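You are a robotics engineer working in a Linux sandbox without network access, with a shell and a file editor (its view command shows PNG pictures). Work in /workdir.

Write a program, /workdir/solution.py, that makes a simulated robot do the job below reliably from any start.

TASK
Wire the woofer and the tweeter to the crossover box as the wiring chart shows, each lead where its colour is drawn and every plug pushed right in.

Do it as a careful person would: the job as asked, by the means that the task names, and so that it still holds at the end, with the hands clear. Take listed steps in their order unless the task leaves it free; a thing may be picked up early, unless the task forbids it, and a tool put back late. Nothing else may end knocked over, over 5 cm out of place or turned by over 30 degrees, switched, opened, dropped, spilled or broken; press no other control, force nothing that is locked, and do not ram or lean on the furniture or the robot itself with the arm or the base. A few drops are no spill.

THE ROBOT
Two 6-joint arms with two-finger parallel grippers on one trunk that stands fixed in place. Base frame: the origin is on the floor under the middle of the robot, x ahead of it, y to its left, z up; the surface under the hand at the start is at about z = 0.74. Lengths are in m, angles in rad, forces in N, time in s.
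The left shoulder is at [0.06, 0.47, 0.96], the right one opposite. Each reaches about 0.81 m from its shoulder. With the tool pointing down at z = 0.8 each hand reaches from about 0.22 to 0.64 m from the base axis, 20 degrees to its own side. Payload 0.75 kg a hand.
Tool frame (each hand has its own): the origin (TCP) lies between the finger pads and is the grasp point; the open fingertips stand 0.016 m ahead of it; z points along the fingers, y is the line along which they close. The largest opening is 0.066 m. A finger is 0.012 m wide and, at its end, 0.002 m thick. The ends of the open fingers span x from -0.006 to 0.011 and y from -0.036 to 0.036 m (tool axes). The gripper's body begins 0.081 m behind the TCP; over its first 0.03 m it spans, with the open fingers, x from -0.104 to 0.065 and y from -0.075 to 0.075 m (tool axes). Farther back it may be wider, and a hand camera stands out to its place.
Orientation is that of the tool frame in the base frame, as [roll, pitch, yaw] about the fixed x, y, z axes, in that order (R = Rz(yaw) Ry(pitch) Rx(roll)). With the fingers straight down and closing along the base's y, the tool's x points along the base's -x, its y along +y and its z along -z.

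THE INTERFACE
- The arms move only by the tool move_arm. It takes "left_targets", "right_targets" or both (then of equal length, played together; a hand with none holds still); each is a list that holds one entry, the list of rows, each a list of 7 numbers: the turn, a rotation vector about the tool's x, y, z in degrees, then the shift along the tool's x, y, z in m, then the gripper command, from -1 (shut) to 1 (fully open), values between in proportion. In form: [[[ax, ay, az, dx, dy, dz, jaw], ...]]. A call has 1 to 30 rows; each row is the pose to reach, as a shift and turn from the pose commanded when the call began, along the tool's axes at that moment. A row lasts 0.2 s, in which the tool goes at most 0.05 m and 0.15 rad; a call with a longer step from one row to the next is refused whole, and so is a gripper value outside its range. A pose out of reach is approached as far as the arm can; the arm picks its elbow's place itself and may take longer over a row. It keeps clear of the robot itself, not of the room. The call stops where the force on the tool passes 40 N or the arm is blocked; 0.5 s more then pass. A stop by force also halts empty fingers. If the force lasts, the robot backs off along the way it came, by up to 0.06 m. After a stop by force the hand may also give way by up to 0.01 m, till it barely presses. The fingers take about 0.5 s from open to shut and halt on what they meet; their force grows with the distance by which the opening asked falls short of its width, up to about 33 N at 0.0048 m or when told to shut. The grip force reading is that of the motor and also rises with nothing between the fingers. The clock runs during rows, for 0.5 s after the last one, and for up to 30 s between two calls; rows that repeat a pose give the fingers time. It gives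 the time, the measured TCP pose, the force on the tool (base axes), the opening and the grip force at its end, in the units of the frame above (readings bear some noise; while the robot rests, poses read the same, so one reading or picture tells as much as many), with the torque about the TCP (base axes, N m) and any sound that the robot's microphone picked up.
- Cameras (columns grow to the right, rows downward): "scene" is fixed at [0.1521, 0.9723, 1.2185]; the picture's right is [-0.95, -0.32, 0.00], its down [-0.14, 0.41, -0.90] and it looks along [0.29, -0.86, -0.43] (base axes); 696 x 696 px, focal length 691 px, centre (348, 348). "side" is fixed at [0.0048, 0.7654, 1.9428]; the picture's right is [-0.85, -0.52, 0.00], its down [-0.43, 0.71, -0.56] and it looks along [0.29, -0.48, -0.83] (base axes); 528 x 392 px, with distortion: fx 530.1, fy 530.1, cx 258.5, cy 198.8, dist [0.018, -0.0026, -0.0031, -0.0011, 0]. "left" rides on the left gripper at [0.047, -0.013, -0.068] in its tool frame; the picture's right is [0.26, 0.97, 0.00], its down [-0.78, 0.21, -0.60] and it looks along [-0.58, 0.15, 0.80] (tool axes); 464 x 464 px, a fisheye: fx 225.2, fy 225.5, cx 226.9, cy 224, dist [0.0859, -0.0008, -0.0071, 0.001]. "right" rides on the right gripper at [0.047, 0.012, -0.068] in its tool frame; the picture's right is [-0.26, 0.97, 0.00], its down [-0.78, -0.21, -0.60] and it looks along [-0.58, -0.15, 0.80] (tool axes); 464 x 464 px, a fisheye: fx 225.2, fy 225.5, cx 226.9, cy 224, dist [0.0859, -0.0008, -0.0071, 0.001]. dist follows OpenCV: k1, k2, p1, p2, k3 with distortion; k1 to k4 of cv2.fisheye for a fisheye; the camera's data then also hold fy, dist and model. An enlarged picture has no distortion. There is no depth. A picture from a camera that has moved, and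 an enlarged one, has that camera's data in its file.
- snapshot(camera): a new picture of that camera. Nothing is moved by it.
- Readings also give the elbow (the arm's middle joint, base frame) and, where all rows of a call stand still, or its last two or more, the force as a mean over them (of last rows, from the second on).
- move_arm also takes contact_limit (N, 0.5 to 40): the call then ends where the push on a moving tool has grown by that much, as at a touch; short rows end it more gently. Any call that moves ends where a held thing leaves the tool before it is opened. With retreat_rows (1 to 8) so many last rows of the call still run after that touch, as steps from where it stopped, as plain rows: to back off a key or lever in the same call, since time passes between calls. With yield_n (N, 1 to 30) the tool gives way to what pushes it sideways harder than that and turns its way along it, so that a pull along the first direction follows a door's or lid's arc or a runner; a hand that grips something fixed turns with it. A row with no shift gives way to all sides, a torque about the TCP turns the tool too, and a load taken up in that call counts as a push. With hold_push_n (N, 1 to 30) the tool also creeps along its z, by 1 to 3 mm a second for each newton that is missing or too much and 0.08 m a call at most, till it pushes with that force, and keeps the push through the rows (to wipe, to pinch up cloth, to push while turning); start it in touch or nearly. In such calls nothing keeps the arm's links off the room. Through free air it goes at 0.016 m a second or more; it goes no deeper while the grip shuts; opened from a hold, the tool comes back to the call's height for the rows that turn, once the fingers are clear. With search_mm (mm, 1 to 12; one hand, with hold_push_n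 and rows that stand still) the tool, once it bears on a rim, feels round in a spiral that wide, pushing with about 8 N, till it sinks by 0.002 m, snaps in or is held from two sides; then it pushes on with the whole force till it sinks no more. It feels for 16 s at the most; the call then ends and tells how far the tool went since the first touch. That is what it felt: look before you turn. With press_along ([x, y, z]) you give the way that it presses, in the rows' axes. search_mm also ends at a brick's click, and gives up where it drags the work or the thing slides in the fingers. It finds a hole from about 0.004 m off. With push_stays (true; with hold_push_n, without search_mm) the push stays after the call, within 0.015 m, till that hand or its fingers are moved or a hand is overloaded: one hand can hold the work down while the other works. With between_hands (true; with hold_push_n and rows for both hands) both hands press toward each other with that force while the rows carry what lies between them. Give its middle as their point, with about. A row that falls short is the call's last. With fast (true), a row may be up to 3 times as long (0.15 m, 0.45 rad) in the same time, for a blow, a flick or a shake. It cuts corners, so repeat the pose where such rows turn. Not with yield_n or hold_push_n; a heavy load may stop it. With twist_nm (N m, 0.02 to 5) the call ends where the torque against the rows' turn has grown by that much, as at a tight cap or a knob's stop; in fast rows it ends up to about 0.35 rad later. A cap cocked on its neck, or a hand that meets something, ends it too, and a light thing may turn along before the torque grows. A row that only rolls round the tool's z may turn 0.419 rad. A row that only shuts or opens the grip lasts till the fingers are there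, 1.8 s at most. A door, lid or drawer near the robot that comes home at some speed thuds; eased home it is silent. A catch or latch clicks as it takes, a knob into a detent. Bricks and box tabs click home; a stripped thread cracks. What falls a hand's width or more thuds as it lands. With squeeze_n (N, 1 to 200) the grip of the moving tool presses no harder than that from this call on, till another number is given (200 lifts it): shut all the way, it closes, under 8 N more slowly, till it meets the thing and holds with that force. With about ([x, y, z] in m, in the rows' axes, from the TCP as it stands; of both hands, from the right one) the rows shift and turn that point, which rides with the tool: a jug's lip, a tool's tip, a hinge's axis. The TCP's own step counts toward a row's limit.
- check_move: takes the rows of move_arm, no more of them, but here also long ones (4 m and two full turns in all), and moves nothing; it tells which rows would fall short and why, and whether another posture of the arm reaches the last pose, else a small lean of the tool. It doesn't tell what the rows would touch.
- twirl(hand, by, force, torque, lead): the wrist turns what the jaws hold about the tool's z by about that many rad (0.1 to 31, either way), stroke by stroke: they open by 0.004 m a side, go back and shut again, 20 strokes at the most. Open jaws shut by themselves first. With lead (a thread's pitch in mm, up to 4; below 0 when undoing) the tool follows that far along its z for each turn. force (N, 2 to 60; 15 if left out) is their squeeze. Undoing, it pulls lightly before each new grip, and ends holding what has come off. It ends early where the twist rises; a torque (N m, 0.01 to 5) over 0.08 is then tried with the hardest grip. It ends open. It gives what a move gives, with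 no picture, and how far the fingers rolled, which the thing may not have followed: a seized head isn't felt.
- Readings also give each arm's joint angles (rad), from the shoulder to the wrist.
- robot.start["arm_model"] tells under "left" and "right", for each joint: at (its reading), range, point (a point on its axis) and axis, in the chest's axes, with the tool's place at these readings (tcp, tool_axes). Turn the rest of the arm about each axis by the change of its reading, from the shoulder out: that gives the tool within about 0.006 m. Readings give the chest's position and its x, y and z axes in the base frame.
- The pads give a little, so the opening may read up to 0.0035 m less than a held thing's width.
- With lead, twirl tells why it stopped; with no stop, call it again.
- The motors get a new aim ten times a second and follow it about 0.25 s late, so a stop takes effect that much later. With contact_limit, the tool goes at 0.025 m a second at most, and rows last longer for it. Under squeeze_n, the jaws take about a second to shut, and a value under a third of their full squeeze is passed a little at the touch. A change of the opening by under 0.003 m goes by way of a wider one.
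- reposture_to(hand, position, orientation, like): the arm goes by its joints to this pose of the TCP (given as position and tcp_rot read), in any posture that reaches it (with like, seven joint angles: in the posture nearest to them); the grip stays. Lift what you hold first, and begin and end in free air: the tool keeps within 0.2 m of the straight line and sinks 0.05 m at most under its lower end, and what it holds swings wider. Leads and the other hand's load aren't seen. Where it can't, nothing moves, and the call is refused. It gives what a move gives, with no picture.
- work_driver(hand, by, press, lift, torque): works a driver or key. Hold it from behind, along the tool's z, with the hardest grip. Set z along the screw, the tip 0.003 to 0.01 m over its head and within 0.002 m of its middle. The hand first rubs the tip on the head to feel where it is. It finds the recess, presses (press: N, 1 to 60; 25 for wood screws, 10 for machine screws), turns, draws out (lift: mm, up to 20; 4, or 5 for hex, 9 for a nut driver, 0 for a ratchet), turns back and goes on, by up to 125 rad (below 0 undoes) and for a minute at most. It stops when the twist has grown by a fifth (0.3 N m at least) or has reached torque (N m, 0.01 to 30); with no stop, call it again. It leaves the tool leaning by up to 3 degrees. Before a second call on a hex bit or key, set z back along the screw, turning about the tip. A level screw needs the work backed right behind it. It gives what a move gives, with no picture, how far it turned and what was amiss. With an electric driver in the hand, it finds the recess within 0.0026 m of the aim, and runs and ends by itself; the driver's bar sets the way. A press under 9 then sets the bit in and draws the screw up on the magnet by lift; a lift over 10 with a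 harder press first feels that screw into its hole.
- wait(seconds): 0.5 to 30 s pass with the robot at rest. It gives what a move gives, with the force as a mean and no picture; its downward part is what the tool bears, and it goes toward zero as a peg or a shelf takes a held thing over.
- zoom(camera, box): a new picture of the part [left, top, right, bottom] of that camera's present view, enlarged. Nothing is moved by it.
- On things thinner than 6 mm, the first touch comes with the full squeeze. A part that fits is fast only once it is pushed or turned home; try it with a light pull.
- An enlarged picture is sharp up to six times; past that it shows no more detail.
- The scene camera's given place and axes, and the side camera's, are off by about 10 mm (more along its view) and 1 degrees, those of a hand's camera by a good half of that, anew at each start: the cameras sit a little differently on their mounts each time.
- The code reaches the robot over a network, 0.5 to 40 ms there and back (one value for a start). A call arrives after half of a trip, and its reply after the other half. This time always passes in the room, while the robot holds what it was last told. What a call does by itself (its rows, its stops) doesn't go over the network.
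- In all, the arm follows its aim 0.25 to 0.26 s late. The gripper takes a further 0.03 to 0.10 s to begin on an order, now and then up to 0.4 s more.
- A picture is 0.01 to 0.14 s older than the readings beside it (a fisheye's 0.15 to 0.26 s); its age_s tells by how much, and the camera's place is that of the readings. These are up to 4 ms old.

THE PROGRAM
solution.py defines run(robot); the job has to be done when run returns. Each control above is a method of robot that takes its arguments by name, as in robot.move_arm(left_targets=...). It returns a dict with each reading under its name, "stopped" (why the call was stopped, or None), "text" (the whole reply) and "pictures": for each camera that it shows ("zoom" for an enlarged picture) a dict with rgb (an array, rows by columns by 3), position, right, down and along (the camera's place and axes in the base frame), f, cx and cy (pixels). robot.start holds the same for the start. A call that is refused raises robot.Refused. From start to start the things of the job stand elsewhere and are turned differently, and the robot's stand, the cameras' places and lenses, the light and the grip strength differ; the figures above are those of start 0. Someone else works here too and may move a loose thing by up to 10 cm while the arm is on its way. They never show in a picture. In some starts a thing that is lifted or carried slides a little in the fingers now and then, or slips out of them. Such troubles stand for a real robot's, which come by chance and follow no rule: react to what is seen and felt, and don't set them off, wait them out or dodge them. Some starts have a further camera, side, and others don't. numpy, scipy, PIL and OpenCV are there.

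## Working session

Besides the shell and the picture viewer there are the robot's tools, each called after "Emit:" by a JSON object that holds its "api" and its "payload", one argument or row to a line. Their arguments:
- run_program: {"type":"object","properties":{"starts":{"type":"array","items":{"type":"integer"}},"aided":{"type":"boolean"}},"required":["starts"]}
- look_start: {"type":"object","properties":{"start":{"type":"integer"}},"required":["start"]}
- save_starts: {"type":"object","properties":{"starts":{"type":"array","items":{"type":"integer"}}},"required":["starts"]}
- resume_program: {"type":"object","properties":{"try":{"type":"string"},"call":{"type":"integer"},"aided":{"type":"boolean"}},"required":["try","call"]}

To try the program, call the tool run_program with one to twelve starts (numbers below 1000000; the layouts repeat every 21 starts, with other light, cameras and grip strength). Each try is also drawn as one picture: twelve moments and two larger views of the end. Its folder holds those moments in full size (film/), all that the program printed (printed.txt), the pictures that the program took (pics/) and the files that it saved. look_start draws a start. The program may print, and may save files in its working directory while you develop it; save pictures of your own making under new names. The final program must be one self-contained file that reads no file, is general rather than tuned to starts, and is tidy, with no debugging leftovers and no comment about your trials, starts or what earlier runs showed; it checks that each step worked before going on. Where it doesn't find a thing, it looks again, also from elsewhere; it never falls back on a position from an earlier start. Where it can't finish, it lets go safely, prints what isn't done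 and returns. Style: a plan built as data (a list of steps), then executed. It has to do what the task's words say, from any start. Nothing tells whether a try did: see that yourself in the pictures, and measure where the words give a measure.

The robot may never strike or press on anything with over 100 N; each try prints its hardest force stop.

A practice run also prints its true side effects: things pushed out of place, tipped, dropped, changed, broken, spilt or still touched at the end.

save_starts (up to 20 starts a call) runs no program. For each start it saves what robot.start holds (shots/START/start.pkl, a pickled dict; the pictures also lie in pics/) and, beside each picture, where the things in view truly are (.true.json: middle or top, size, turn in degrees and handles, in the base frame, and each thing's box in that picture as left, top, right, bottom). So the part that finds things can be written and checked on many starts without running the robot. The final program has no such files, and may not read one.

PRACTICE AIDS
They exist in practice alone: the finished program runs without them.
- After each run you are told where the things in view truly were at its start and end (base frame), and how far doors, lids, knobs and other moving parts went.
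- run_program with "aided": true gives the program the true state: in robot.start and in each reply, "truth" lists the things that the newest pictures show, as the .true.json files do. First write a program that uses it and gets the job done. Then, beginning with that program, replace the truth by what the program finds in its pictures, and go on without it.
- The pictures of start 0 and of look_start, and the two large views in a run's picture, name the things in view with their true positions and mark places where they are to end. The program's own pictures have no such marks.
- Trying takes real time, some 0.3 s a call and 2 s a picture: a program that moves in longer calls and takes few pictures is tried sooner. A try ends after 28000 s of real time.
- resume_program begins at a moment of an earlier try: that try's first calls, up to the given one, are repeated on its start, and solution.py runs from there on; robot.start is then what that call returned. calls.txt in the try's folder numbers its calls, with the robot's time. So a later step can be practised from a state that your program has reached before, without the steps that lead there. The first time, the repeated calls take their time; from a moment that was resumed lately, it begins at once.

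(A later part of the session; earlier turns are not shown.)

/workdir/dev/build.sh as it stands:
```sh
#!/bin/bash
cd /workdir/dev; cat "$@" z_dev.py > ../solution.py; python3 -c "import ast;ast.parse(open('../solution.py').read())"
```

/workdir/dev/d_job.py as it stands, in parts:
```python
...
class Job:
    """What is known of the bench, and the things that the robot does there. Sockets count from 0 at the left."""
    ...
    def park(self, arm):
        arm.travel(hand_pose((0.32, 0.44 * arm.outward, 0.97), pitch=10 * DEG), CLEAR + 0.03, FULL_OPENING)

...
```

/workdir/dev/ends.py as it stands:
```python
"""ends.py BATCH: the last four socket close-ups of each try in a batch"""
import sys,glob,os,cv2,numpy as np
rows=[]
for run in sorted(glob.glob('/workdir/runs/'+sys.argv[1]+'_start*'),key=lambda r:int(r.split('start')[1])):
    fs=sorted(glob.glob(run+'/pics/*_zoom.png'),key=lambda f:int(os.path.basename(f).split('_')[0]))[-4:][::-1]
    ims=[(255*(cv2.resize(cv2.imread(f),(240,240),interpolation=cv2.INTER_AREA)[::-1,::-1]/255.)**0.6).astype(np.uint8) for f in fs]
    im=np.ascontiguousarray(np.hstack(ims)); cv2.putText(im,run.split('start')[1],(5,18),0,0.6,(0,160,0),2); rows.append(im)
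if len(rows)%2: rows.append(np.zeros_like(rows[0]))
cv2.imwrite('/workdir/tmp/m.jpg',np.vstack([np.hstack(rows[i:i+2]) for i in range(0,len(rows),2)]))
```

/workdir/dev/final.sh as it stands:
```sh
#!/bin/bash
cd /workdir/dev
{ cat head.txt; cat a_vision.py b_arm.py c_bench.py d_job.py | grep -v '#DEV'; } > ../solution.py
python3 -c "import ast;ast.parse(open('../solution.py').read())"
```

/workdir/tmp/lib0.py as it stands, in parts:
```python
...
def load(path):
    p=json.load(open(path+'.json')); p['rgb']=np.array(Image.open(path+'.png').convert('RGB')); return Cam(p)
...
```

Emit:
{"api": "save_starts", "payload": {
  "starts": [6300,6321,6342,6363,6384,6405,6426,6447,6468,6489,6510,6531,6552,6573,6594,6615,6636,6657,6678,6699]
}}

```text
shots/6300: start.pkl, pics/000_scene.true.json, pics/000_right.true.json, pics/000_left.true.json, pics/000_side.true.json
shots/6321: start.pkl, pics/000_scene.true.json, pics/000_right.true.json, pics/000_left.true.json, pics/000_side.true.json
shots/6342: start.pkl, pics/000_scene.true.json, pics/000_right.true.json, pics/000_left.true.json, pics/000_side.true.json
shots/6363: start.pkl, pics/000_scene.true.json, pics/000_right.true.json, pics/000_left.true.json, pics/000_side.true.json
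shots/6384: start.pkl, pics/000_scene.true.json, pics/000_right.true.json, pics/000_left.true.json, pics/000_side.true.json
shots/6405: start.pkl, pics/000_scene.true.json, pics/000_right.true.json, pics/000_left.true.json, pics/000_side.true.json
shots/6426: start.pkl, pics/000_scene.true.json, pics/000_right.true.json, pics/000_left.true.json, pics/000_side.true.json
shots/6447: start.pkl, pics/000_scene.true.json, pics/000_right.true.json, pics/000_left.true.json, pics/000_side.true.json
shots/6468: start.pkl, pics/000_scene.true.json, pics/000_right.true.json, pics/000_left.true.json, pics/000_side.true.json
shots/6489: start.pkl, pics/000_scene.true.json, pics/000_right.true.json, pics/000_left.true.json, pics/000_side.true.json
shots/6510: start.pkl, pics/000_scene.true.json, pics/000_right.true.json, pics/000_left.true.json, pics/000_side.true.json
shots/6531: start.pkl, pics/000_scene.true.json, pics/000_right.true.json, pics/000_left.true.json, pics/000_side.true.json
shots/6552: start.pkl, pics/000_scene.true.json, pics/000_right.true.json, pics/000_left.true.json, pics/000_side.true.json
shots/6573: start.pkl, pics/000_scene.true.json, pics/000_right.true.json, pics/000_left.true.json, pics/000_side.true.json
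shots/6594: start.pkl, pics/000_scene.true.json, pics/000_right.true.json, pics/000_left.true.json, pics/000_side.true.json
shots/6615: start.pkl, pics/000_scene.true.json, pics/000_right.true.json, pics/000_left.true.json, pics/000_side.true.json
shots/6636: start.pkl, pics/000_scene.true.json, pics/000_right.true.json, pics/000_left.true.json, pics/000_side.true.json
shots/6657: start.pkl, pics/000_scene.true.json, pics/000_right.true.json, pics/000_left.true.json, pics/000_side.true.json
shots/6678: start.pkl, pics/000_scene.true.json, pics/000_right.true.json, pics/000_left.true.json, pics/000_side.true.json
shots/6699: start.pkl, pics/000_scene.true.json, pics/000_right.true.json, pics/000_left.true.json, pics/000_side.true.json
```

```bash
cd /workdir/dev; python3 - <<'EOF'
import pickle
for n in range(6300,6700,21):
    s=pickle.load(open(f'/workdir/shots/{n}/start.pkl','rb')); print(n,s['right_joint angles'][3],s['right_position'],s['left_position'],s['chest position'],sorted(s['pictures']))
EOF
```

```text
6300 0.604 [0.2898, -0.0129, 1.0555] [0.4115, 0.4291, 1.0819] [0.0001, -0.0001, 0.9603] ['left', 'right', 'scene', 'side']
6321 0.831 [0.3522, -0.0322, 0.985] [0.3486, 0.3628, 1.0285] [-0.0, 0.0001, 0.9598] ['left', 'right', 'scene', 'side']
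6342 0.913 [0.3511, -0.0413, 0.9852] [0.3936, 0.399, 1.0378] [0.0002, -0.0, 0.96] ['left', 'right', 'scene', 'side']
6363 0.616 [0.3537, -0.0104, 0.9842] [0.397, 0.2977, 1.0832] [-0.0, -0.0001, 0.9599] ['left', 'right', 'scene', 'side']
6384 0.555 [0.3538, -0.006, 0.9841] [0.3263, 0.2612, 1.0629] [-0.0, 0.0001, 0.9599] ['left', 'right', 'scene', 'side']
6405 0.714 [0.3515, -0.0429, 1.03] [0.408, 0.4407, 1.1144] [-0.0, -0.0, 0.9598] ['left', 'right', 'scene', 'side']
6426 1.031 [0.3487, -0.0585, 0.9853] [0.3291, 0.2577, 1.0596] [0.0001, -0.0002, 0.96] ['left', 'right', 'scene', 'side']
6447 0.684 [0.2898, -0.0076, 1.0357] [0.3318, 0.3653, 1.0685] [0.0, -0.0, 0.9599] ['left', 'right', 'scene', 'side']
6468 0.703 [0.2897, -0.0101, 1.0365] [0.315, 0.2751, 1.0785] [0.0, 0.0, 0.9599] ['left', 'right', 'scene', 'side']
6489 0.288 [0.3541, 0.0053, 0.9837] [0.3686, 0.397, 1.0423] [-0.0001, 0.0, 0.9599] ['left', 'right', 'scene', 'side']
6510 0.482 [0.3539, -0.0017, 0.9843] [0.375, 0.3797, 1.0757] [-0.0, 0.0, 0.9601] ['left', 'right', 'scene', 'side']
6531 0.744 [0.2888, -0.0222, 1.0508] [0.4086, 0.4338, 1.0841] [-0.0, 0.0001, 0.96] ['left', 'right', 'scene', 'side']
6552 0.63 [0.3536, -0.0118, 0.9847] [0.3904, 0.3647, 1.0432] [-0.0, -0.0001, 0.9598] ['left', 'right', 'scene', 'side']
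6573 0.463 [0.3538, -0.0006, 0.9839] [0.3811, 0.3112, 1.104] [0.0001, 0.0, 0.96] ['left', 'right', 'scene', 'side']
6594 0.789 [0.2892, 0.009, 0.9852] [0.4253, 0.3221, 1.0409] [-0.0, -0.0002, 0.9601] ['left', 'right', 'scene', 'side']
6615 0.724 [0.3532, -0.0201, 0.9846] [0.3333, 0.2527, 1.0702] [-0.0002, -0.0001, 0.96] ['left', 'right', 'scene', 'side']
6636 0.667 [0.3529, -0.0317, 1.0169] [0.4081, 0.3925, 1.0802] [-0.0001, 0.0001, 0.9601] ['left', 'right', 'scene', 'side']
6657 0.866 [0.3519, -0.036, 0.9847] [0.3324, 0.2532, 1.031] [0.0, 0.0001, 0.96] ['left', 'right', 'scene', 'side']
6678 0.911 [0.3513, -0.0414, 0.9851] [0.3981, 0.4229, 1.0566] [-0.0, 0.0, 0.9601] ['left', 'right', 'scene', 'side']
6699 1.004 [0.3499, -0.0543, 0.9855] [0.3714, 0.3848, 1.0688] [0.0, -0.0001, 0.9601] ['left', 'right', 'scene', 'side']
```

```bash
cd /workdir/dev; cat > x_first.py <<'EOF'


def run(robot):
    job = Job(robot)
    for arm in job.arms:
        try:
            job.park(arm)
            print(arm.side, arm.reply["t"], arm.read_pose[:3, 3].tolist(), arm.read.round(2).tolist())
        except Trouble as t:
            print(t, arm.reply["text"])
EOF
./build.sh a_vision.py b_arm.py c_bench.py d_job.py x_first.py
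```

```text
(no output)
```

Emit:
{"api": "run_program", "payload": {
  "starts": [4200,6489],
  "aided": true
}}

```text
start 4200: the program ran to its end; ended at 7 s after 3 calls; force stops 0; side effects: none; picture: runs/058_start4200/film.png
truly, at the start (base frame, m): red test lead middle [0.345, 0.389, 0.743]; red plug middle [0.413, 0.482, 0.746], turned -56.0 degrees; red plug middle [0.457, 0.415, 0.746], turned -56.0 degrees; black test lead middle [0.321, 0.172, 0.743]; black plug middle [0.385, 0.268, 0.746], turned -54.0 degrees; black plug middle [0.432, 0.203, 0.746], turned -54.0 degrees; yellow test lead middle [0.337, 0.053, 0.743]; yellow plug middle [0.441, 0.102, 0.746], turned -85.0 degrees; yellow plug middle [0.447, 0.022, 0.746], turned -85.0 degrees; blue test lead middle [0.26, -0.128, 0.742]; blue plug middle [0.357, -0.067, 0.746], turned -78.0 degrees; blue plug middle [0.374, -0.145, 0.746], turned -78.0 degrees; woofer test box middle [0.595, 0.369, 0.784], turned -86.0 degrees; crossover box middle [0.573, 0.136, 0.782], turned -90.0 degrees; tweeter test box middle [0.597, -0.121, 0.784], turned -89.0 degrees
truly, at the end (base frame, m): red test lead middle [0.345, 0.389, 0.743]; red plug middle [0.413, 0.482, 0.746], turned -56.0 degrees; red plug middle [0.457, 0.415, 0.746], turned -56.0 degrees; black test lead middle [0.321, 0.172, 0.743]; black plug middle [0.385, 0.268, 0.746], turned -54.0 degrees; black plug middle [0.432, 0.203, 0.746], turned -54.0 degrees; yellow test lead middle [0.337, 0.053, 0.743]; yellow plug middle [0.441, 0.102, 0.746], turned -85.0 degrees; yellow plug middle [0.447, 0.022, 0.746], turned -85.0 degrees; blue test lead middle [0.26, -0.128, 0.742]; blue plug middle [0.357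, -0.067, 0.746], turned -78.0 degrees; blue plug middle [0.374, -0.145, 0.746], turned -78.0 degrees; thumb nut middle [0.36, -0.435, 0.747], turned -90.0 degrees; thumb nut middle [0.39, -0.51, 0.747], turned -90.0 degrees; grey coil middle [0.44, -0.425, 0.749], turned -65.0 degrees; thumb nut middle [0.46, -0.51, 0.747], turned -90.0 degrees
left 2.6 [0.3189, 0.4402, 0.9714] [0.13, -0.4, 2.28, -0.02, 1.08, 0.14]
right 7.1 [0.3174, -0.4399, 0.9717] [0.12, -0.4, 2.28, 0.0, 1.08, 0.12]

start 6489: the program ran to its end; ended at 7 s after 3 calls; force stops 0; side effects: none; picture: runs/058_start6489/film.png
truly, at the start (base frame, m): red test lead middle [0.346, 0.389, 0.743]; red plug middle [0.413, 0.482, 0.746], turned -56.0 degrees; red plug middle [0.457, 0.415, 0.746], turned -56.0 degrees; black test lead middle [0.321, 0.172, 0.743]; black plug middle [0.385, 0.268, 0.746], turned -54.0 degrees; black plug middle [0.432, 0.203, 0.746], turned -54.0 degrees; yellow test lead middle [0.337, 0.053, 0.743]; yellow plug middle [0.441, 0.101, 0.746], turned -85.0 degrees; yellow plug middle [0.447, 0.022, 0.746], turned -85.0 degrees; blue test lead middle [0.26, -0.128, 0.742]; blue plug middle [0.357, -0.067, 0.746], turned -78.0 degrees; blue plug middle [0.374, -0.145, 0.746], turned -78.0 degrees; crossover box middle [0.573, 0.135, 0.782], turned -90.0 degrees; tweeter test box middle [0.597, -0.122, 0.784], turned -89.0 degrees; woofer test box middle [0.595, 0.369, 0.784], turned -86.0 degrees
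truly, at the end (base frame, m): red test lead middle [0.346, 0.389, 0.743]; red plug middle [0.413, 0.482, 0.746], turned -56.0 degrees; red plug middle [0.457, 0.415, 0.746], turned -56.0 degrees; black test lead middle [0.321, 0.172, 0.743]; black plug middle [0.385, 0.268, 0.746], turned -54.0 degrees; black plug middle [0.432, 0.203, 0.746], turned -54.0 degrees; yellow test lead middle [0.337, 0.053, 0.743]; yellow plug middle [0.441, 0.101, 0.746], turned -85.0 degrees; yellow plug middle [0.447, 0.022, 0.746], turned -85.0 degrees; blue test lead middle [0.26, -0.128, 0.742]; blue plug middle [0.357, -0.067, 0.746], turned -78.0 degrees; blue plug middle [0.374, -0.145, 0.746], turned -78.0 degrees; thumb nut middle [0.36, -0.435, 0.747], turned -90.0 degrees; thumb nut middle [0.39, -0.51, 0.747], turned -90.0 degrees; grey coil middle [0.44, -0.425, 0.749], turned -65.0 degrees; thumb nut middle [0.46, -0.51, 0.747], turned -90.0 degrees
left 2.2 [0.319, 0.4389, 0.9697] [0.14, -0.39, 2.28, -0.03, 1.07, 0.15]
right 6.7 [0.3186, -0.4408, 0.9703] [0.11, -0.4, 2.28, 0.0, 1.08, 0.11]
```

```bash
cd /workdir/dev; ./final.sh; python3 lint.py; awk 'length>120' ../solution.py; mkdir -p old/059; cp a_vision.py b_arm.py c_bench.py d_job.py old/059/; cp ../solution.py old/059/solution_final.py; diff old/054/solution_final.py ../solution.py; md5sum ../solution.py
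```

```text
unused top run
def run
False
622c622,623
<         """The joint angles for a pose, sought from the given ones."""
---
>         """The joint angles for a pose, sought from the given ones with the elbow bent to its usual side."""
>         angles = np.r_[angles[:2], max(angles[2], 0.4), angles[3:]]
a9cf0170cc64ee17723cb5783f4b891a  ../solution.py
```

Emit:
{"api": "run_program", "payload": {
  "starts": [4211,4212,4213,4214,4215,4216,4217,4218,4219,4220,4221]
}}

```text
start 4211: the program ran to its end; ended at 528 s after 454 calls; force stops 0; side effects: none; picture: runs/059_start4211/film.png
truly, at the start (base frame, m): red test lead middle [0.383, 0.411, 0.743]; red plug middle [0.497, 0.399, 0.746], turned -116.0 degrees; red plug middle [0.462, 0.328, 0.746], turned -116.0 degrees; black test lead middle [0.309, 0.139, 0.743]; black plug middle [0.42, 0.108, 0.746], turned -126.0 degrees; black plug middle [0.373, 0.044, 0.746], turned -126.0 degrees; yellow test lead middle [0.332, -0.132, 0.743]; yellow plug middle [0.425, -0.064, 0.746], turned -74.0 degrees; yellow plug middle [0.446, -0.142, 0.746], turned -74.0 degrees; blue test lead middle [0.27, -0.262, 0.743]; blue plug middle [0.344, -0.173, 0.746], turned -60.0 degrees; blue plug middle [0.383, -0.244, 0.746], turned -61.0 degrees; woofer test box middle [0.585, 0.262, 0.784], turned -89.0 degrees; crossover box middle [0.591, 0.022, 0.782], turned -91.0 degrees
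truly, at the end (base frame, m): red test lead middle [0.402, 0.198, 0.761]; red plug middle [0.499, 0.286, 0.78], turned -89.0 degrees; red plug middle [0.507, 0.114, 0.78], turned -91.0 degrees; black test lead middle [0.402, 0.149, 0.759]; black plug middle [0.499, 0.234, 0.78], turned -89.0 degrees; black plug middle [0.506, 0.062, 0.78], turned -91.0 degrees; yellow test lead middle [0.414, -0.135, 0.763]; yellow plug middle [0.504, -0.014, 0.78], turned -91.0 degrees; yellow plug middle [0.503, -0.256, 0.78], turned -89.0 degrees; blue test lead middle [0.4, -0.134, 0.76]; blue plug middle [0.503, -0.066, 0.78], turned -91.0 degrees; blue plug middle [0.502, -0.204, 0.78], turned -89.0 degrees; thumb nut middle [0.36, -0.535, 0.747], turned -90.0 degrees; grey coil middle [0.44, -0.525, 0.749], turned -65.0 degrees; thumb nut middle [0.39, -0.61, 0.747], turned -90.0 degrees; thumb nut middle [0.46, -0.61, 0.747], turned -90.0 degrees
All eight plugs are right in.

start 4212: the program ran to its end; ended at 562 s after 479 calls; force stops 0; side effects: none; picture: runs/059_start4212/film.png
truly, at the start (base frame, m): red test lead middle [0.257, 0.286, 0.743]; red plug middle [0.371, 0.278, 0.746], turned -114.0 degrees; red plug middle [0.338, 0.205, 0.746], turned -114.0 degrees; black test lead middle [0.246, 0.054, 0.744]; black plug middle [0.343, 0.114, 0.746], turned -78.0 degrees; black plug middle [0.359, 0.037, 0.746], turned -79.0 degrees; yellow test lead middle [0.256, -0.032, 0.744]; yellow plug middle [0.367, -0.051, 0.746], turned -117.0 degrees; yellow plug middle [0.332, -0.12, 0.746], turned -121.0 degrees; blue test lead middle [0.287, -0.18, 0.743]; blue plug middle [0.401, -0.194, 0.746], turned -117.0 degrees; blue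 plug middle [0.364, -0.265, 0.746], turned -117.0 degrees; woofer test box middle [0.523, 0.225, 0.784], turned -93.0 degrees; crossover box middle [0.534, -0.027, 0.782], turned -93.0 degrees; tweeter test box middle [0.547, -0.264, 0.784], turned -90.0 degrees
truly, at the end (base frame, m): red test lead middle [0.348, 0.161, 0.759]; red plug middle [0.438, 0.255, 0.78], turned -92.0 degrees; red plug middle [0.453, 0.067, 0.78], turned -93.0 degrees; black test lead middle [0.372, 0.07, 0.766]; black plug middle [0.436, 0.203, 0.78], turned -92.0 degrees; black plug middle [0.45, 0.015, 0.78], turned -92.0 degrees; yellow test lead middle [0.384, -0.144, 0.775]; yellow plug middle [0.446, -0.06, 0.78], turned -94.0 degrees; yellow plug middle [0.461, -0.29, 0.78], turned -90.0 degrees; blue test lead middle [0.348, -0.173, 0.762]; blue plug middle [0.443, -0.112, 0.78], turned -93.0 degrees; blue plug middle [0.461, -0.238, 0.78], turned -90.0 degrees; thumb nut middle [0.31, -0.585, 0.747], turned -90.0 degrees; grey coil middle [0.39, -0.575, 0.749], turned -65.0 degrees; new diaphragm middle [0.335, 0.605, 0.748], turned -98.0 degrees; cream coil middle [0.485, -0.555, 0.753], turned -105.0 degrees
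All eight plugs are right in.

start 4213: the program ran to its end; ended at 631 s after 547 calls; force stops 0; side effects: none; picture: runs/059_start4213/film.png
truly, at the start (base frame, m): red test lead middle [0.283, 0.229, 0.743]; red plug middle [0.377, 0.295, 0.746], turned -75.0 degrees; red plug middle [0.397, 0.218, 0.746], turned -75.0 degrees; black test lead middle [0.324, 0.026, 0.744]; black plug middle [0.397, 0.115, 0.746], turned -58.0 degrees; black plug middle [0.431, 0.056, 0.746], turned -55.0 degrees; yellow test lead middle [0.341, -0.081, 0.744]; yellow plug middle [0.435, -0.023, 0.746], turned -82.0 degrees; yellow plug middle [0.458, -0.098, 0.746], turned -78.0 degrees; blue test lead middle [0.255, -0.135, 0.742]; blue plug middle [0.357, -0.08, 0.746], turned -78.0 degrees; blue plug middle [0.367, -0.158, 0.746], turned -82.0 degrees; woofer test box middle [0.59, 0.289, 0.784], turned -83.0 degrees; tweeter test box middle [0.575, -0.218, 0.784], turned -90.0 degrees; crossover box middle [0.588, 0.024, 0.782], turned -87.0 degrees
truly, at the end (base frame, m): red test lead middle [0.406, 0.205, 0.757]; red plug middle [0.501, 0.303, 0.78], turned -82.0 degrees; red plug middle [0.497, 0.109, 0.78], turned -87.0 degrees; black test lead middle [0.414, 0.135, 0.761]; black plug middle [0.508, 0.252, 0.78], turned -83.0 degrees; black plug middle [0.5, 0.057, 0.78], turned -87.0 degrees; yellow test lead middle [0.402, -0.126, 0.765]; yellow plug middle [0.504, -0.019, 0.78], turned -86.0 degrees; yellow plug middle [0.489, -0.245, 0.78], turned -90.0 degrees; blue test lead middle [0.397, -0.129, 0.762]; blue plug middle [0.508, -0.071, 0.78], turned -87.0 degrees; blue plug middle [0.489, -0.193, 0.78], turned -90.0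 degrees; thumb nut middle [0.36, -0.535, 0.747], turned -90.0 degrees; grey coil middle [0.44, -0.525, 0.749], turned -65.0 degrees; thumb nut middle [0.39, -0.61, 0.747], turned -90.0 degrees; thumb nut middle [0.46, -0.61, 0.747], turned -90.0 degrees
the black plug in woofer -: the fingers do not get round the black plug
the black plug in woofer -: the fingers do not get round the black plug
All eight plugs are right in.

start 4214: the program ran to its end; ended at 570 s after 478 calls; force stops 0; side effects: none; picture: runs/059_start4214/film.png
truly, at the start (base frame, m): red test lead middle [0.32, 0.371, 0.743]; red plug middle [0.435, 0.377, 0.746], turned -107.0 degrees; red plug middle [0.411, 0.301, 0.746], turned -107.0 degrees; black test lead middle [0.361, 0.194, 0.743]; black plug middle [0.468, 0.236, 0.746], turned -89.0 degrees; black plug middle [0.469, 0.156, 0.746], turned -89.0 degrees; yellow test lead middle [0.333, -0.011, 0.743]; yellow plug middle [0.428, 0.056, 0.746], turned -75.0 degrees; yellow plug middle [0.447, -0.023, 0.746], turned -75.0 degrees; blue test lead middle [0.339, -0.075, 0.744]; blue plug middle [0.454, -0.086, 0.746], turned -115.0 degrees; blue plug middle [0.419, -0.159, 0.746], turned -116.0 degrees; woofer test box middle [0.65, 0.335, 0.784], turned -90.0 degrees; crossover box middle [0.65, 0.092, 0.782], turned -90.0 degrees; tweeter test box middle [0.636, -0.172, 0.784], turned -97.0 degrees
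truly, at the end (base frame, m): red test lead middle [0.464, 0.271, 0.76]; red plug middle [0.564, 0.361, 0.78], turned -90.0 degrees; red plug middle [0.564, 0.182, 0.78], turned -90.0 degrees; black test lead middle [0.465, 0.219, 0.759]; black plug middle [0.564, 0.309, 0.78], turned -90.0 degrees; black plug middle [0.564, 0.13, 0.78], turned -90.0 degrees; yellow test lead middle [0.464, -0.06, 0.765]; yellow plug middle [0.564, 0.053, 0.78], turned -90.0 degrees; yellow plug middle [0.548, -0.188, 0.78], turned -97.0 degrees; blue test lead middle [0.456, -0.057, 0.759]; blue plug middle [0.564, 0.001, 0.78], turned -90.0 degrees; blue plug middle [0.554, -0.136, 0.78], turned -97.0 degrees; thumb nut middle [0.41, -0.485, 0.747], turned -90.0 degrees; thumb nut middle [0.44, -0.56, 0.747], turned -90.0 degrees; grey coil middle [0.49, -0.475, 0.749], turned -65.0 degrees; thumb nut middle [0.51, -0.56, 0.747], turned -90.0 degrees
All eight plugs are right in.

start 4215: the program ran to its end; ended at 593 s after 500 calls; force stops 0; side effects: none; picture: runs/059_start4215/film.png
truly, at the start (base frame, m): red test lead middle [0.314, 0.176, 0.743]; red plug middle [0.406, 0.244, 0.746], turned -74.0 degrees; red plug middle [0.429, 0.168, 0.746], turned -74.0 degrees; black test lead middle [0.292, -0.039, 0.744]; black plug middle [0.38, 0.038, 0.746], turned -68.0 degrees; black plug middle [0.405, -0.039, 0.746], turned -70.0 degrees; yellow test lead middle [0.328, -0.123, 0.743]; yellow plug middle [0.442, -0.11, 0.746], turned -104.0 degrees; yellow plug middle [0.423, -0.188, 0.746], turned -104.0 degrees; blue test lead middle [0.332, -0.408, 0.743]; blue plug middle [0.427, -0.344, 0.746], turned -76.0 degrees; blue plug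 middle [0.446, -0.421, 0.746], turned -76.0 degrees; woofer test box middle [0.58, 0.182, 0.784], turned -90.0 degrees; tweeter test box middle [0.582, -0.321, 0.784], turned -95.0 degrees; crossover box middle [0.588, -0.054, 0.782], turned -87.0 degrees
truly, at the end (base frame, m): red test lead middle [0.395, 0.117, 0.764]; red plug middle [0.494, 0.208, 0.78], turned -90.0 degrees; red plug middle [0.498, 0.032, 0.78], turned -87.0 degrees; black test lead middle [0.398, 0.064, 0.758]; black plug middle [0.494, 0.156, 0.78], turned -90.0 degrees; black plug middle [0.501, -0.02, 0.78], turned -87.0 degrees; yellow test lead middle [0.409, -0.214, 0.763]; yellow plug middle [0.504, -0.096, 0.78], turned -87.0 degrees; yellow plug middle [0.494, -0.339, 0.78], turned -95.0 degrees; blue test lead middle [0.399, -0.214, 0.76]; blue plug middle [0.507, -0.148, 0.78], turned -87.0 degrees; blue plug middle [0.499, -0.287, 0.78], turned -95.0 degrees; new diaphragm middle [0.385, 0.555, 0.748], turned -98.0 degrees; thumb nut middle [0.36, -0.635, 0.747], turned -90.0 degrees; grey coil middle [0.44, -0.625, 0.749], turned -65.0 degrees; reject tray middle [0.525, 0.535, 0.752], turned -90.0 degrees
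All eight plugs are right in.

start 4216: the program ran to its end; ended at 569 s after 478 calls; force stops 0; side effects: none; picture: runs/059_start4216/film.png
truly, at the start (base frame, m): red test lead middle [0.309, 0.138, 0.743]; red plug middle [0.391, 0.218, 0.746], turned -66.0 degrees; red plug middle [0.423, 0.145, 0.746], turned -66.0 degrees; black test lead middle [0.314, -0.042, 0.743]; black plug middle [0.381, 0.051, 0.746], turned -56.0 degrees; black plug middle [0.426, -0.015, 0.746], turned -56.0 degrees; yellow test lead middle [0.349, -0.208, 0.743]; yellow plug middle [0.452, -0.155, 0.746], turned -83.0 degrees; yellow plug middle [0.461, -0.234, 0.746], turned -83.0 degrees; blue test lead middle [0.324, -0.404, 0.743]; blue plug middle [0.418, -0.338, 0.746], turned -75.0 degrees; blue plug middle [0.438, -0.415, 0.746], turned -75.0 degrees; woofer test box middle [0.576, 0.177, 0.784], turned -92.0 degrees; crossover box middle [0.585, -0.069, 0.782], turned -94.0 degrees; tweeter test box middle [0.584, -0.315, 0.784], turned -89.0 degrees
truly, at the end (base frame, m): red test lead middle [0.399, 0.117, 0.759]; red plug middle [0.491, 0.205, 0.78], turned -91.0 degrees; red plug middle [0.506, 0.027, 0.78], turned -94.0 degrees; black test lead middle [0.394, 0.067, 0.764]; black plug middle [0.489, 0.153, 0.78], turned -91.0 degrees; black plug middle [0.502, -0.025, 0.78], turned -94.0 degrees; yellow test lead middle [0.409, -0.221, 0.763]; yellow plug middle [0.497, -0.101, 0.78], turned -94.0 degrees; yellow plug middle [0.499, -0.343, 0.78], turned -89.0 degrees; blue test lead middle [0.393, -0.221, 0.759]; blue plug middle [0.493, -0.152, 0.78], turned -94.0 degrees; blue plug middle [0.497, -0.291, 0.78], turned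 -89.0 degrees; new diaphragm middle [0.385, 0.555, 0.748], turned -98.0 degrees; thumb nut middle [0.36, -0.635, 0.747], turned -90.0 degrees; grey coil middle [0.44, -0.625, 0.749], turned -65.0 degrees; reject tray middle [0.525, 0.535, 0.752], turned -90.0 degrees
All eight plugs are right in.

start 4217: the program ran to its end; ended at 538 s after 477 calls; force stops 0; side effects: none; picture: runs/059_start4217/film.png
truly, at the start (base frame, m): red test lead middle [0.293, 0.222, 0.743]; red plug middle [0.373, 0.304, 0.746], turned -65.0 degrees; red plug middle [0.407, 0.232, 0.746], turned -65.0 degrees; black test lead middle [0.358, 0.101, 0.743]; black plug middle [0.452, 0.166, 0.746], turned -76.0 degrees; black plug middle [0.472, 0.089, 0.746], turned -76.0 degrees; yellow test lead middle [0.317, -0.056, 0.743]; yellow plug middle [0.423, -0.011, 0.746], turned -87.0 degrees; yellow plug middle [0.427, -0.09, 0.746], turned -87.0 degrees; blue test lead middle [0.308, -0.203, 0.743]; blue plug middle [0.422, -0.212, 0.746], turned -115.0 degrees; blue plug middle [0.389, -0.285, 0.746], turned -115.0 degrees; tweeter test box middle [0.584, -0.221, 0.784], turned -90.0 degrees; woofer test box middle [0.593, 0.276, 0.784], turned -89.0 degrees; crossover box middle [0.6, 0.035, 0.782], turned -90.0 degrees
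truly, at the end (base frame, m): red test lead middle [0.409, 0.208, 0.762]; red plug middle [0.507, 0.3, 0.78], turned -88.0 degrees; red plug middle [0.514, 0.125, 0.78], turned -90.0 degrees; black test lead middle [0.411, 0.157, 0.759]; black plug middle [0.508, 0.248, 0.78], turned -88.0 degrees; black plug middle [0.514, 0.073, 0.78], turned -90.0 degrees; yellow test lead middle [0.417, -0.122, 0.765]; yellow plug middle [0.514, -0.003, 0.78], turned -90.0 degrees; yellow plug middle [0.498, -0.247, 0.78], turned -90.0 degrees; blue test lead middle [0.402, -0.125, 0.761]; blue plug middle [0.514, -0.055, 0.78], turned -90.0 degrees; blue plug middle [0.498, -0.195, 0.78], turned -90.0 degrees; thumb nut middle [0.36, -0.535, 0.747], turned -90.0 degrees; grey coil middle [0.44, -0.525, 0.749], turned -65.0 degrees; thumb nut middle [0.39, -0.61, 0.747], turned -90.0 degrees; new diaphragm middle [0.385, 0.655, 0.748], turned -98.0 degrees
All eight plugs are right in.

start 4218: the program ran to its end; ended at 528 s after 461 calls; force stops 0; side effects: none; picture: runs/059_start4218/film.png
truly, at the start (base frame, m): red test lead middle [0.272, 0.303, 0.743]; red plug middle [0.352, 0.385, 0.746], turned -65.0 degrees; red plug middle [0.386, 0.313, 0.746], turned -65.0 degrees; black test lead middle [0.313, 0.108, 0.744]; black plug middle [0.403, 0.182, 0.746], turned -70.0 degrees; black plug middle [0.427, 0.104, 0.746], turned -71.0 degrees; yellow test lead middle [0.361, 0.042, 0.743]; yellow plug middle [0.474, 0.02, 0.746], turned -121.0 degrees; yellow plug middle [0.432, -0.048, 0.746], turned -121.0 degrees; blue test lead middle [0.35, -0.216, 0.743]; blue plug middle [0.463, -0.197, 0.746], turned -101.0 degrees; blue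 plug middle [0.448, -0.275, 0.746], turned -101.0 degrees; tweeter test box middle [0.593, -0.158, 0.784], turned -89.0 degrees; crossover box middle [0.6, 0.085, 0.782], turned -90.0 degrees
truly, at the end (base frame, m): red test lead middle [0.402, 0.249, 0.761]; red plug middle [0.493, 0.338, 0.78], turned -85.0 degrees; red plug middle [0.514, 0.175, 0.78], turned -90.0 degrees; black test lead middle [0.404, 0.199, 0.759]; black plug middle [0.497, 0.287, 0.78], turned -85.0 degrees; black plug middle [0.514, 0.123, 0.78], turned -90.0 degrees; yellow test lead middle [0.421, -0.068, 0.762]; yellow plug middle [0.514, 0.047, 0.78], turned -90.0 degrees; yellow plug middle [0.51, -0.185, 0.78], turned -89.0 degrees; blue test lead middle [0.407, -0.067, 0.761]; blue plug middle [0.514, -0.005, 0.78], turned -90.0 degrees; blue plug middle [0.509, -0.133, 0.78], turned -89.0 degrees; thumb nut middle [0.36, -0.485, 0.747], turned -90.0 degrees; grey coil middle [0.44, -0.475, 0.749], turned -65.0 degrees; thumb nut middle [0.39, -0.56, 0.747], turned -90.0 degrees; thumb nut middle [0.46, -0.56, 0.747], turned -90.0 degrees
All eight plugs are right in.

start 4219: the program ran to its end; ended at 555 s after 476 calls; force stops 0; side effects: none; picture: runs/059_start4219/film.png
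truly, at the start (base frame, m): red test lead middle [0.284, 0.233, 0.743]; red plug middle [0.38, 0.296, 0.746], turned -77.0 degrees; red plug middle [0.397, 0.218, 0.746], turned -77.0 degrees; black test lead middle [0.337, 0.061, 0.743]; black plug middle [0.412, 0.148, 0.746], turned -61.0 degrees; black plug middle [0.45, 0.077, 0.746], turned -61.0 degrees; yellow test lead middle [0.323, -0.089, 0.743]; yellow plug middle [0.427, -0.041, 0.746], turned -86.0 degrees; yellow plug middle [0.433, -0.121, 0.746], turned -86.0 degrees; blue test lead middle [0.309, -0.231, 0.743]; blue plug middle [0.421, -0.257, 0.746], turned -124.0 degrees; blue plug middle [0.377, -0.324, 0.746], turned -124.0 degrees; woofer test box middle [0.588, 0.222, 0.784], turned -88.0 degrees; crossover box middle [0.576, -0.013, 0.782], turned -89.0 degrees
truly, at the end (base frame, m): red test lead middle [0.393, 0.16, 0.763]; red plug middle [0.501, 0.244, 0.78], turned -87.0 degrees; red plug middle [0.488, 0.076, 0.78], turned -89.0 degrees; black test lead middle [0.396, 0.108, 0.759]; black plug middle [0.503, 0.192, 0.78], turned -87.0 degrees; black plug middle [0.489, 0.024, 0.78], turned -89.0 degrees; yellow test lead middle [0.397, -0.156, 0.762]; yellow plug middle [0.491, -0.052, 0.78], turned -89.0 degrees; yellow plug middle [0.494, -0.272, 0.78], turned -103.0 degrees; blue test lead middle [0.394, -0.157, 0.76]; blue plug middle [0.492, -0.104, 0.78], turned -89.0 degrees; blue plug middle [0.506, -0.221, 0.78], turned -103.0 degrees; thumb nut middle [0.36, -0.585, 0.747], turned -90.0 degrees; grey coil middle [0.44, -0.575, 0.749], turned -65.0 degrees; new diaphragm middle [0.385, 0.605, 0.748], turned -98.0 degrees; thumb nut middle [0.39, -0.66, 0.747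], turned -90.0 degrees
All eight plugs are right in.

start 4220: the program ran to its end; ended at 586 s after 499 calls; force stops 0; side effects: none; picture: runs/059_start4220/film.png
truly, at the start (base frame, m): red test lead middle [0.282, 0.198, 0.743]; red plug middle [0.37, 0.272, 0.746], turned -70.0 degrees; red plug middle [0.397, 0.197, 0.746], turned -70.0 degrees; black test lead middle [0.255, 0.024, 0.744]; black plug middle [0.355, 0.081, 0.746], turned -77.0 degrees; black plug middle [0.368, 0.004, 0.746], turned -84.0 degrees; yellow test lead middle [0.251, -0.078, 0.743]; yellow plug middle [0.364, -0.074, 0.746], turned -111.0 degrees; yellow plug middle [0.34, -0.154, 0.746], turned -110.0 degrees; blue test lead middle [0.28, -0.221, 0.743]; blue plug middle [0.392, -0.195, 0.746], turned -97.0 degrees; blue plug middle [0.381, -0.275, 0.746], turned -97.0 degrees; woofer test box middle [0.541, 0.237, 0.784], turned -88.0 degrees; crossover box middle [0.537, -0.022, 0.782], turned -88.0 degrees; tweeter test box middle [0.528, -0.282, 0.784], turned -94.0 degrees
truly, at the end (base frame, m): red test lead middle [0.355, 0.162, 0.759]; red plug middle [0.455, 0.26, 0.78], turned -88.0 degrees; red plug middle [0.449, 0.063, 0.78], turned -87.0 degrees; black test lead middle [0.354, 0.112, 0.769]; black plug middle [0.456, 0.208, 0.78], turned -88.0 degrees; black plug middle [0.451, 0.011, 0.78], turned -87.0 degrees; yellow test lead middle [0.356, -0.18, 0.763]; yellow plug middle [0.455, -0.065, 0.78], turned -87.0 degrees; yellow plug middle [0.44, -0.302, 0.78], turned -94.0 degrees; blue test lead middle [0.347, -0.179, 0.76]; blue plug middle [0.458, -0.117, 0.78], turned -87.0 degrees; blue plug middle [0.444,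 -0.25, 0.78], turned -94.0 degrees; thumb nut middle [0.31, -0.585, 0.747], turned -90.0 degrees; grey coil middle [0.39, -0.575, 0.749], turned -65.0 degrees; new diaphragm middle [0.335, 0.605, 0.748], turned -98.0 degrees; cream coil middle [0.485, -0.555, 0.753], turned -105.0 degrees
All eight plugs are right in.

start 4221: the program ran to its end; ended at 517 s after 448 calls; force stops 0; side effects: none; picture: runs/059_start4221/film.png
truly, at the start (base frame, m): red test lead middle [0.346, 0.389, 0.743]; red plug middle [0.413, 0.482, 0.746], turned -56.0 degrees; red plug middle [0.457, 0.415, 0.746], turned -56.0 degrees; black test lead middle [0.321, 0.172, 0.743]; black plug middle [0.385, 0.268, 0.746], turned -54.0 degrees; black plug middle [0.432, 0.203, 0.746], turned -54.0 degrees; yellow test lead middle [0.337, 0.053, 0.743]; yellow plug middle [0.441, 0.101, 0.746], turned -85.0 degrees; yellow plug middle [0.447, 0.022, 0.746], turned -85.0 degrees; blue test lead middle [0.26, -0.128, 0.742]; blue plug middle [0.357, -0.067, 0.746], turned -78.0 degrees; blue plug middle [0.374, -0.145, 0.746], turned -78.0 degrees; tweeter test box middle [0.597, -0.122, 0.784], turned -89.0 degrees; woofer test box middle [0.595, 0.369, 0.784], turned -86.0 degrees; crossover box middle [0.573, 0.135, 0.782], turned -90.0 degrees
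truly, at the end (base frame, m): red test lead middle [0.396, 0.309, 0.759]; red plug middle [0.508, 0.389, 0.78], turned -86.0 degrees; red plug middle [0.487, 0.226, 0.78], turned -90.0 degrees; black test lead middle [0.398, 0.259, 0.759]; black plug middle [0.511, 0.337, 0.78], turned -86.0 degrees; black plug middle [0.487, 0.174, 0.78], turned -90.0 degrees; yellow test lead middle [0.413, -0.029, 0.758]; yellow plug middle [0.487, 0.097, 0.78], turned -90.0 degrees; yellow plug middle [0.511, -0.148, 0.78], turned -89.0 degrees; blue test lead middle [0.396, -0.03, 0.759]; blue plug middle [0.487, 0.045, 0.78], turned -90.0 degrees; blue plug middle [0.51, -0.096, 0.78], turned -89.0 degrees; thumb nut middle [0.36, -0.435, 0.747], turned -90.0 degrees; thumb nut middle [0.39, -0.51, 0.747], turned -90.0 degrees; grey coil middle [0.44, -0.425, 0.749], turned -65.0 degrees; thumb nut middle [0.46, -0.51, 0.747], turned -90.0 degrees
All eight plugs are right in.
```

```bash
cd /workdir/dev; python3 ends.py 059; python3 - <<'EOF'
import json,glob
for p in sorted(glob.glob('/workdir/shots/19/pics/*.true.json')):
    d=json.load(open(p)); d=d if isinstance(d,list) else d.get('things',d)
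    for t in d:
        if 'tweeter' in str(t): print(p.split('/')[-1],str(t)[:200])
EOF
```

```text
000_left.true.json {'name': 'tweeter test box', 'centre': [0.584, -0.265, 0.784], 'size': [0.16, 0.15, 0.088], 'yaw': -103.0, 'tilt': 0, 'foot_top_z': [0.74, 0.828], 'box': [-29, 150, 39, 192]}
000_right.true.json {'name': 'tweeter test box', 'centre': [0.584, -0.265, 0.784], 'size': [0.16, 0.15, 0.088], 'yaw': -103.0, 'tilt': 0, 'foot_top_z': [0.74, 0.828], 'box': [177, 195, 273, 284]}
000_scene.true.json {'name': 'tweeter test box', 'centre': [0.584, -0.265, 0.784], 'size': [0.16, 0.15, 0.088], 'yaw': -103.0, 'tilt': 0, 'foot_top_z': [0.74, 0.828], 'box': [471, 407, 643, 542]}
000_side.true.json {'name': 'tweeter test box', 'centre': [0.584, -0.265, 0.784], 'size': [0.16, 0.15, 0.088], 'yaw': -103.0, 'tilt': 0, 'foot_top_z': [0.74, 0.828], 'box': [186, 97, 267, 163]}
```

View /workdir/tmp/m.jpg

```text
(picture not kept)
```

```bash
md5sum /workdir/solution.py /workdir/dev/old/059/solution_final.py
```

```text
a9cf0170cc64ee17723cb5783f4b891a  /workdir/solution.py
a9cf0170cc64ee17723cb5783f4b891a  /workdir/dev/old/059/solution_final.py
```

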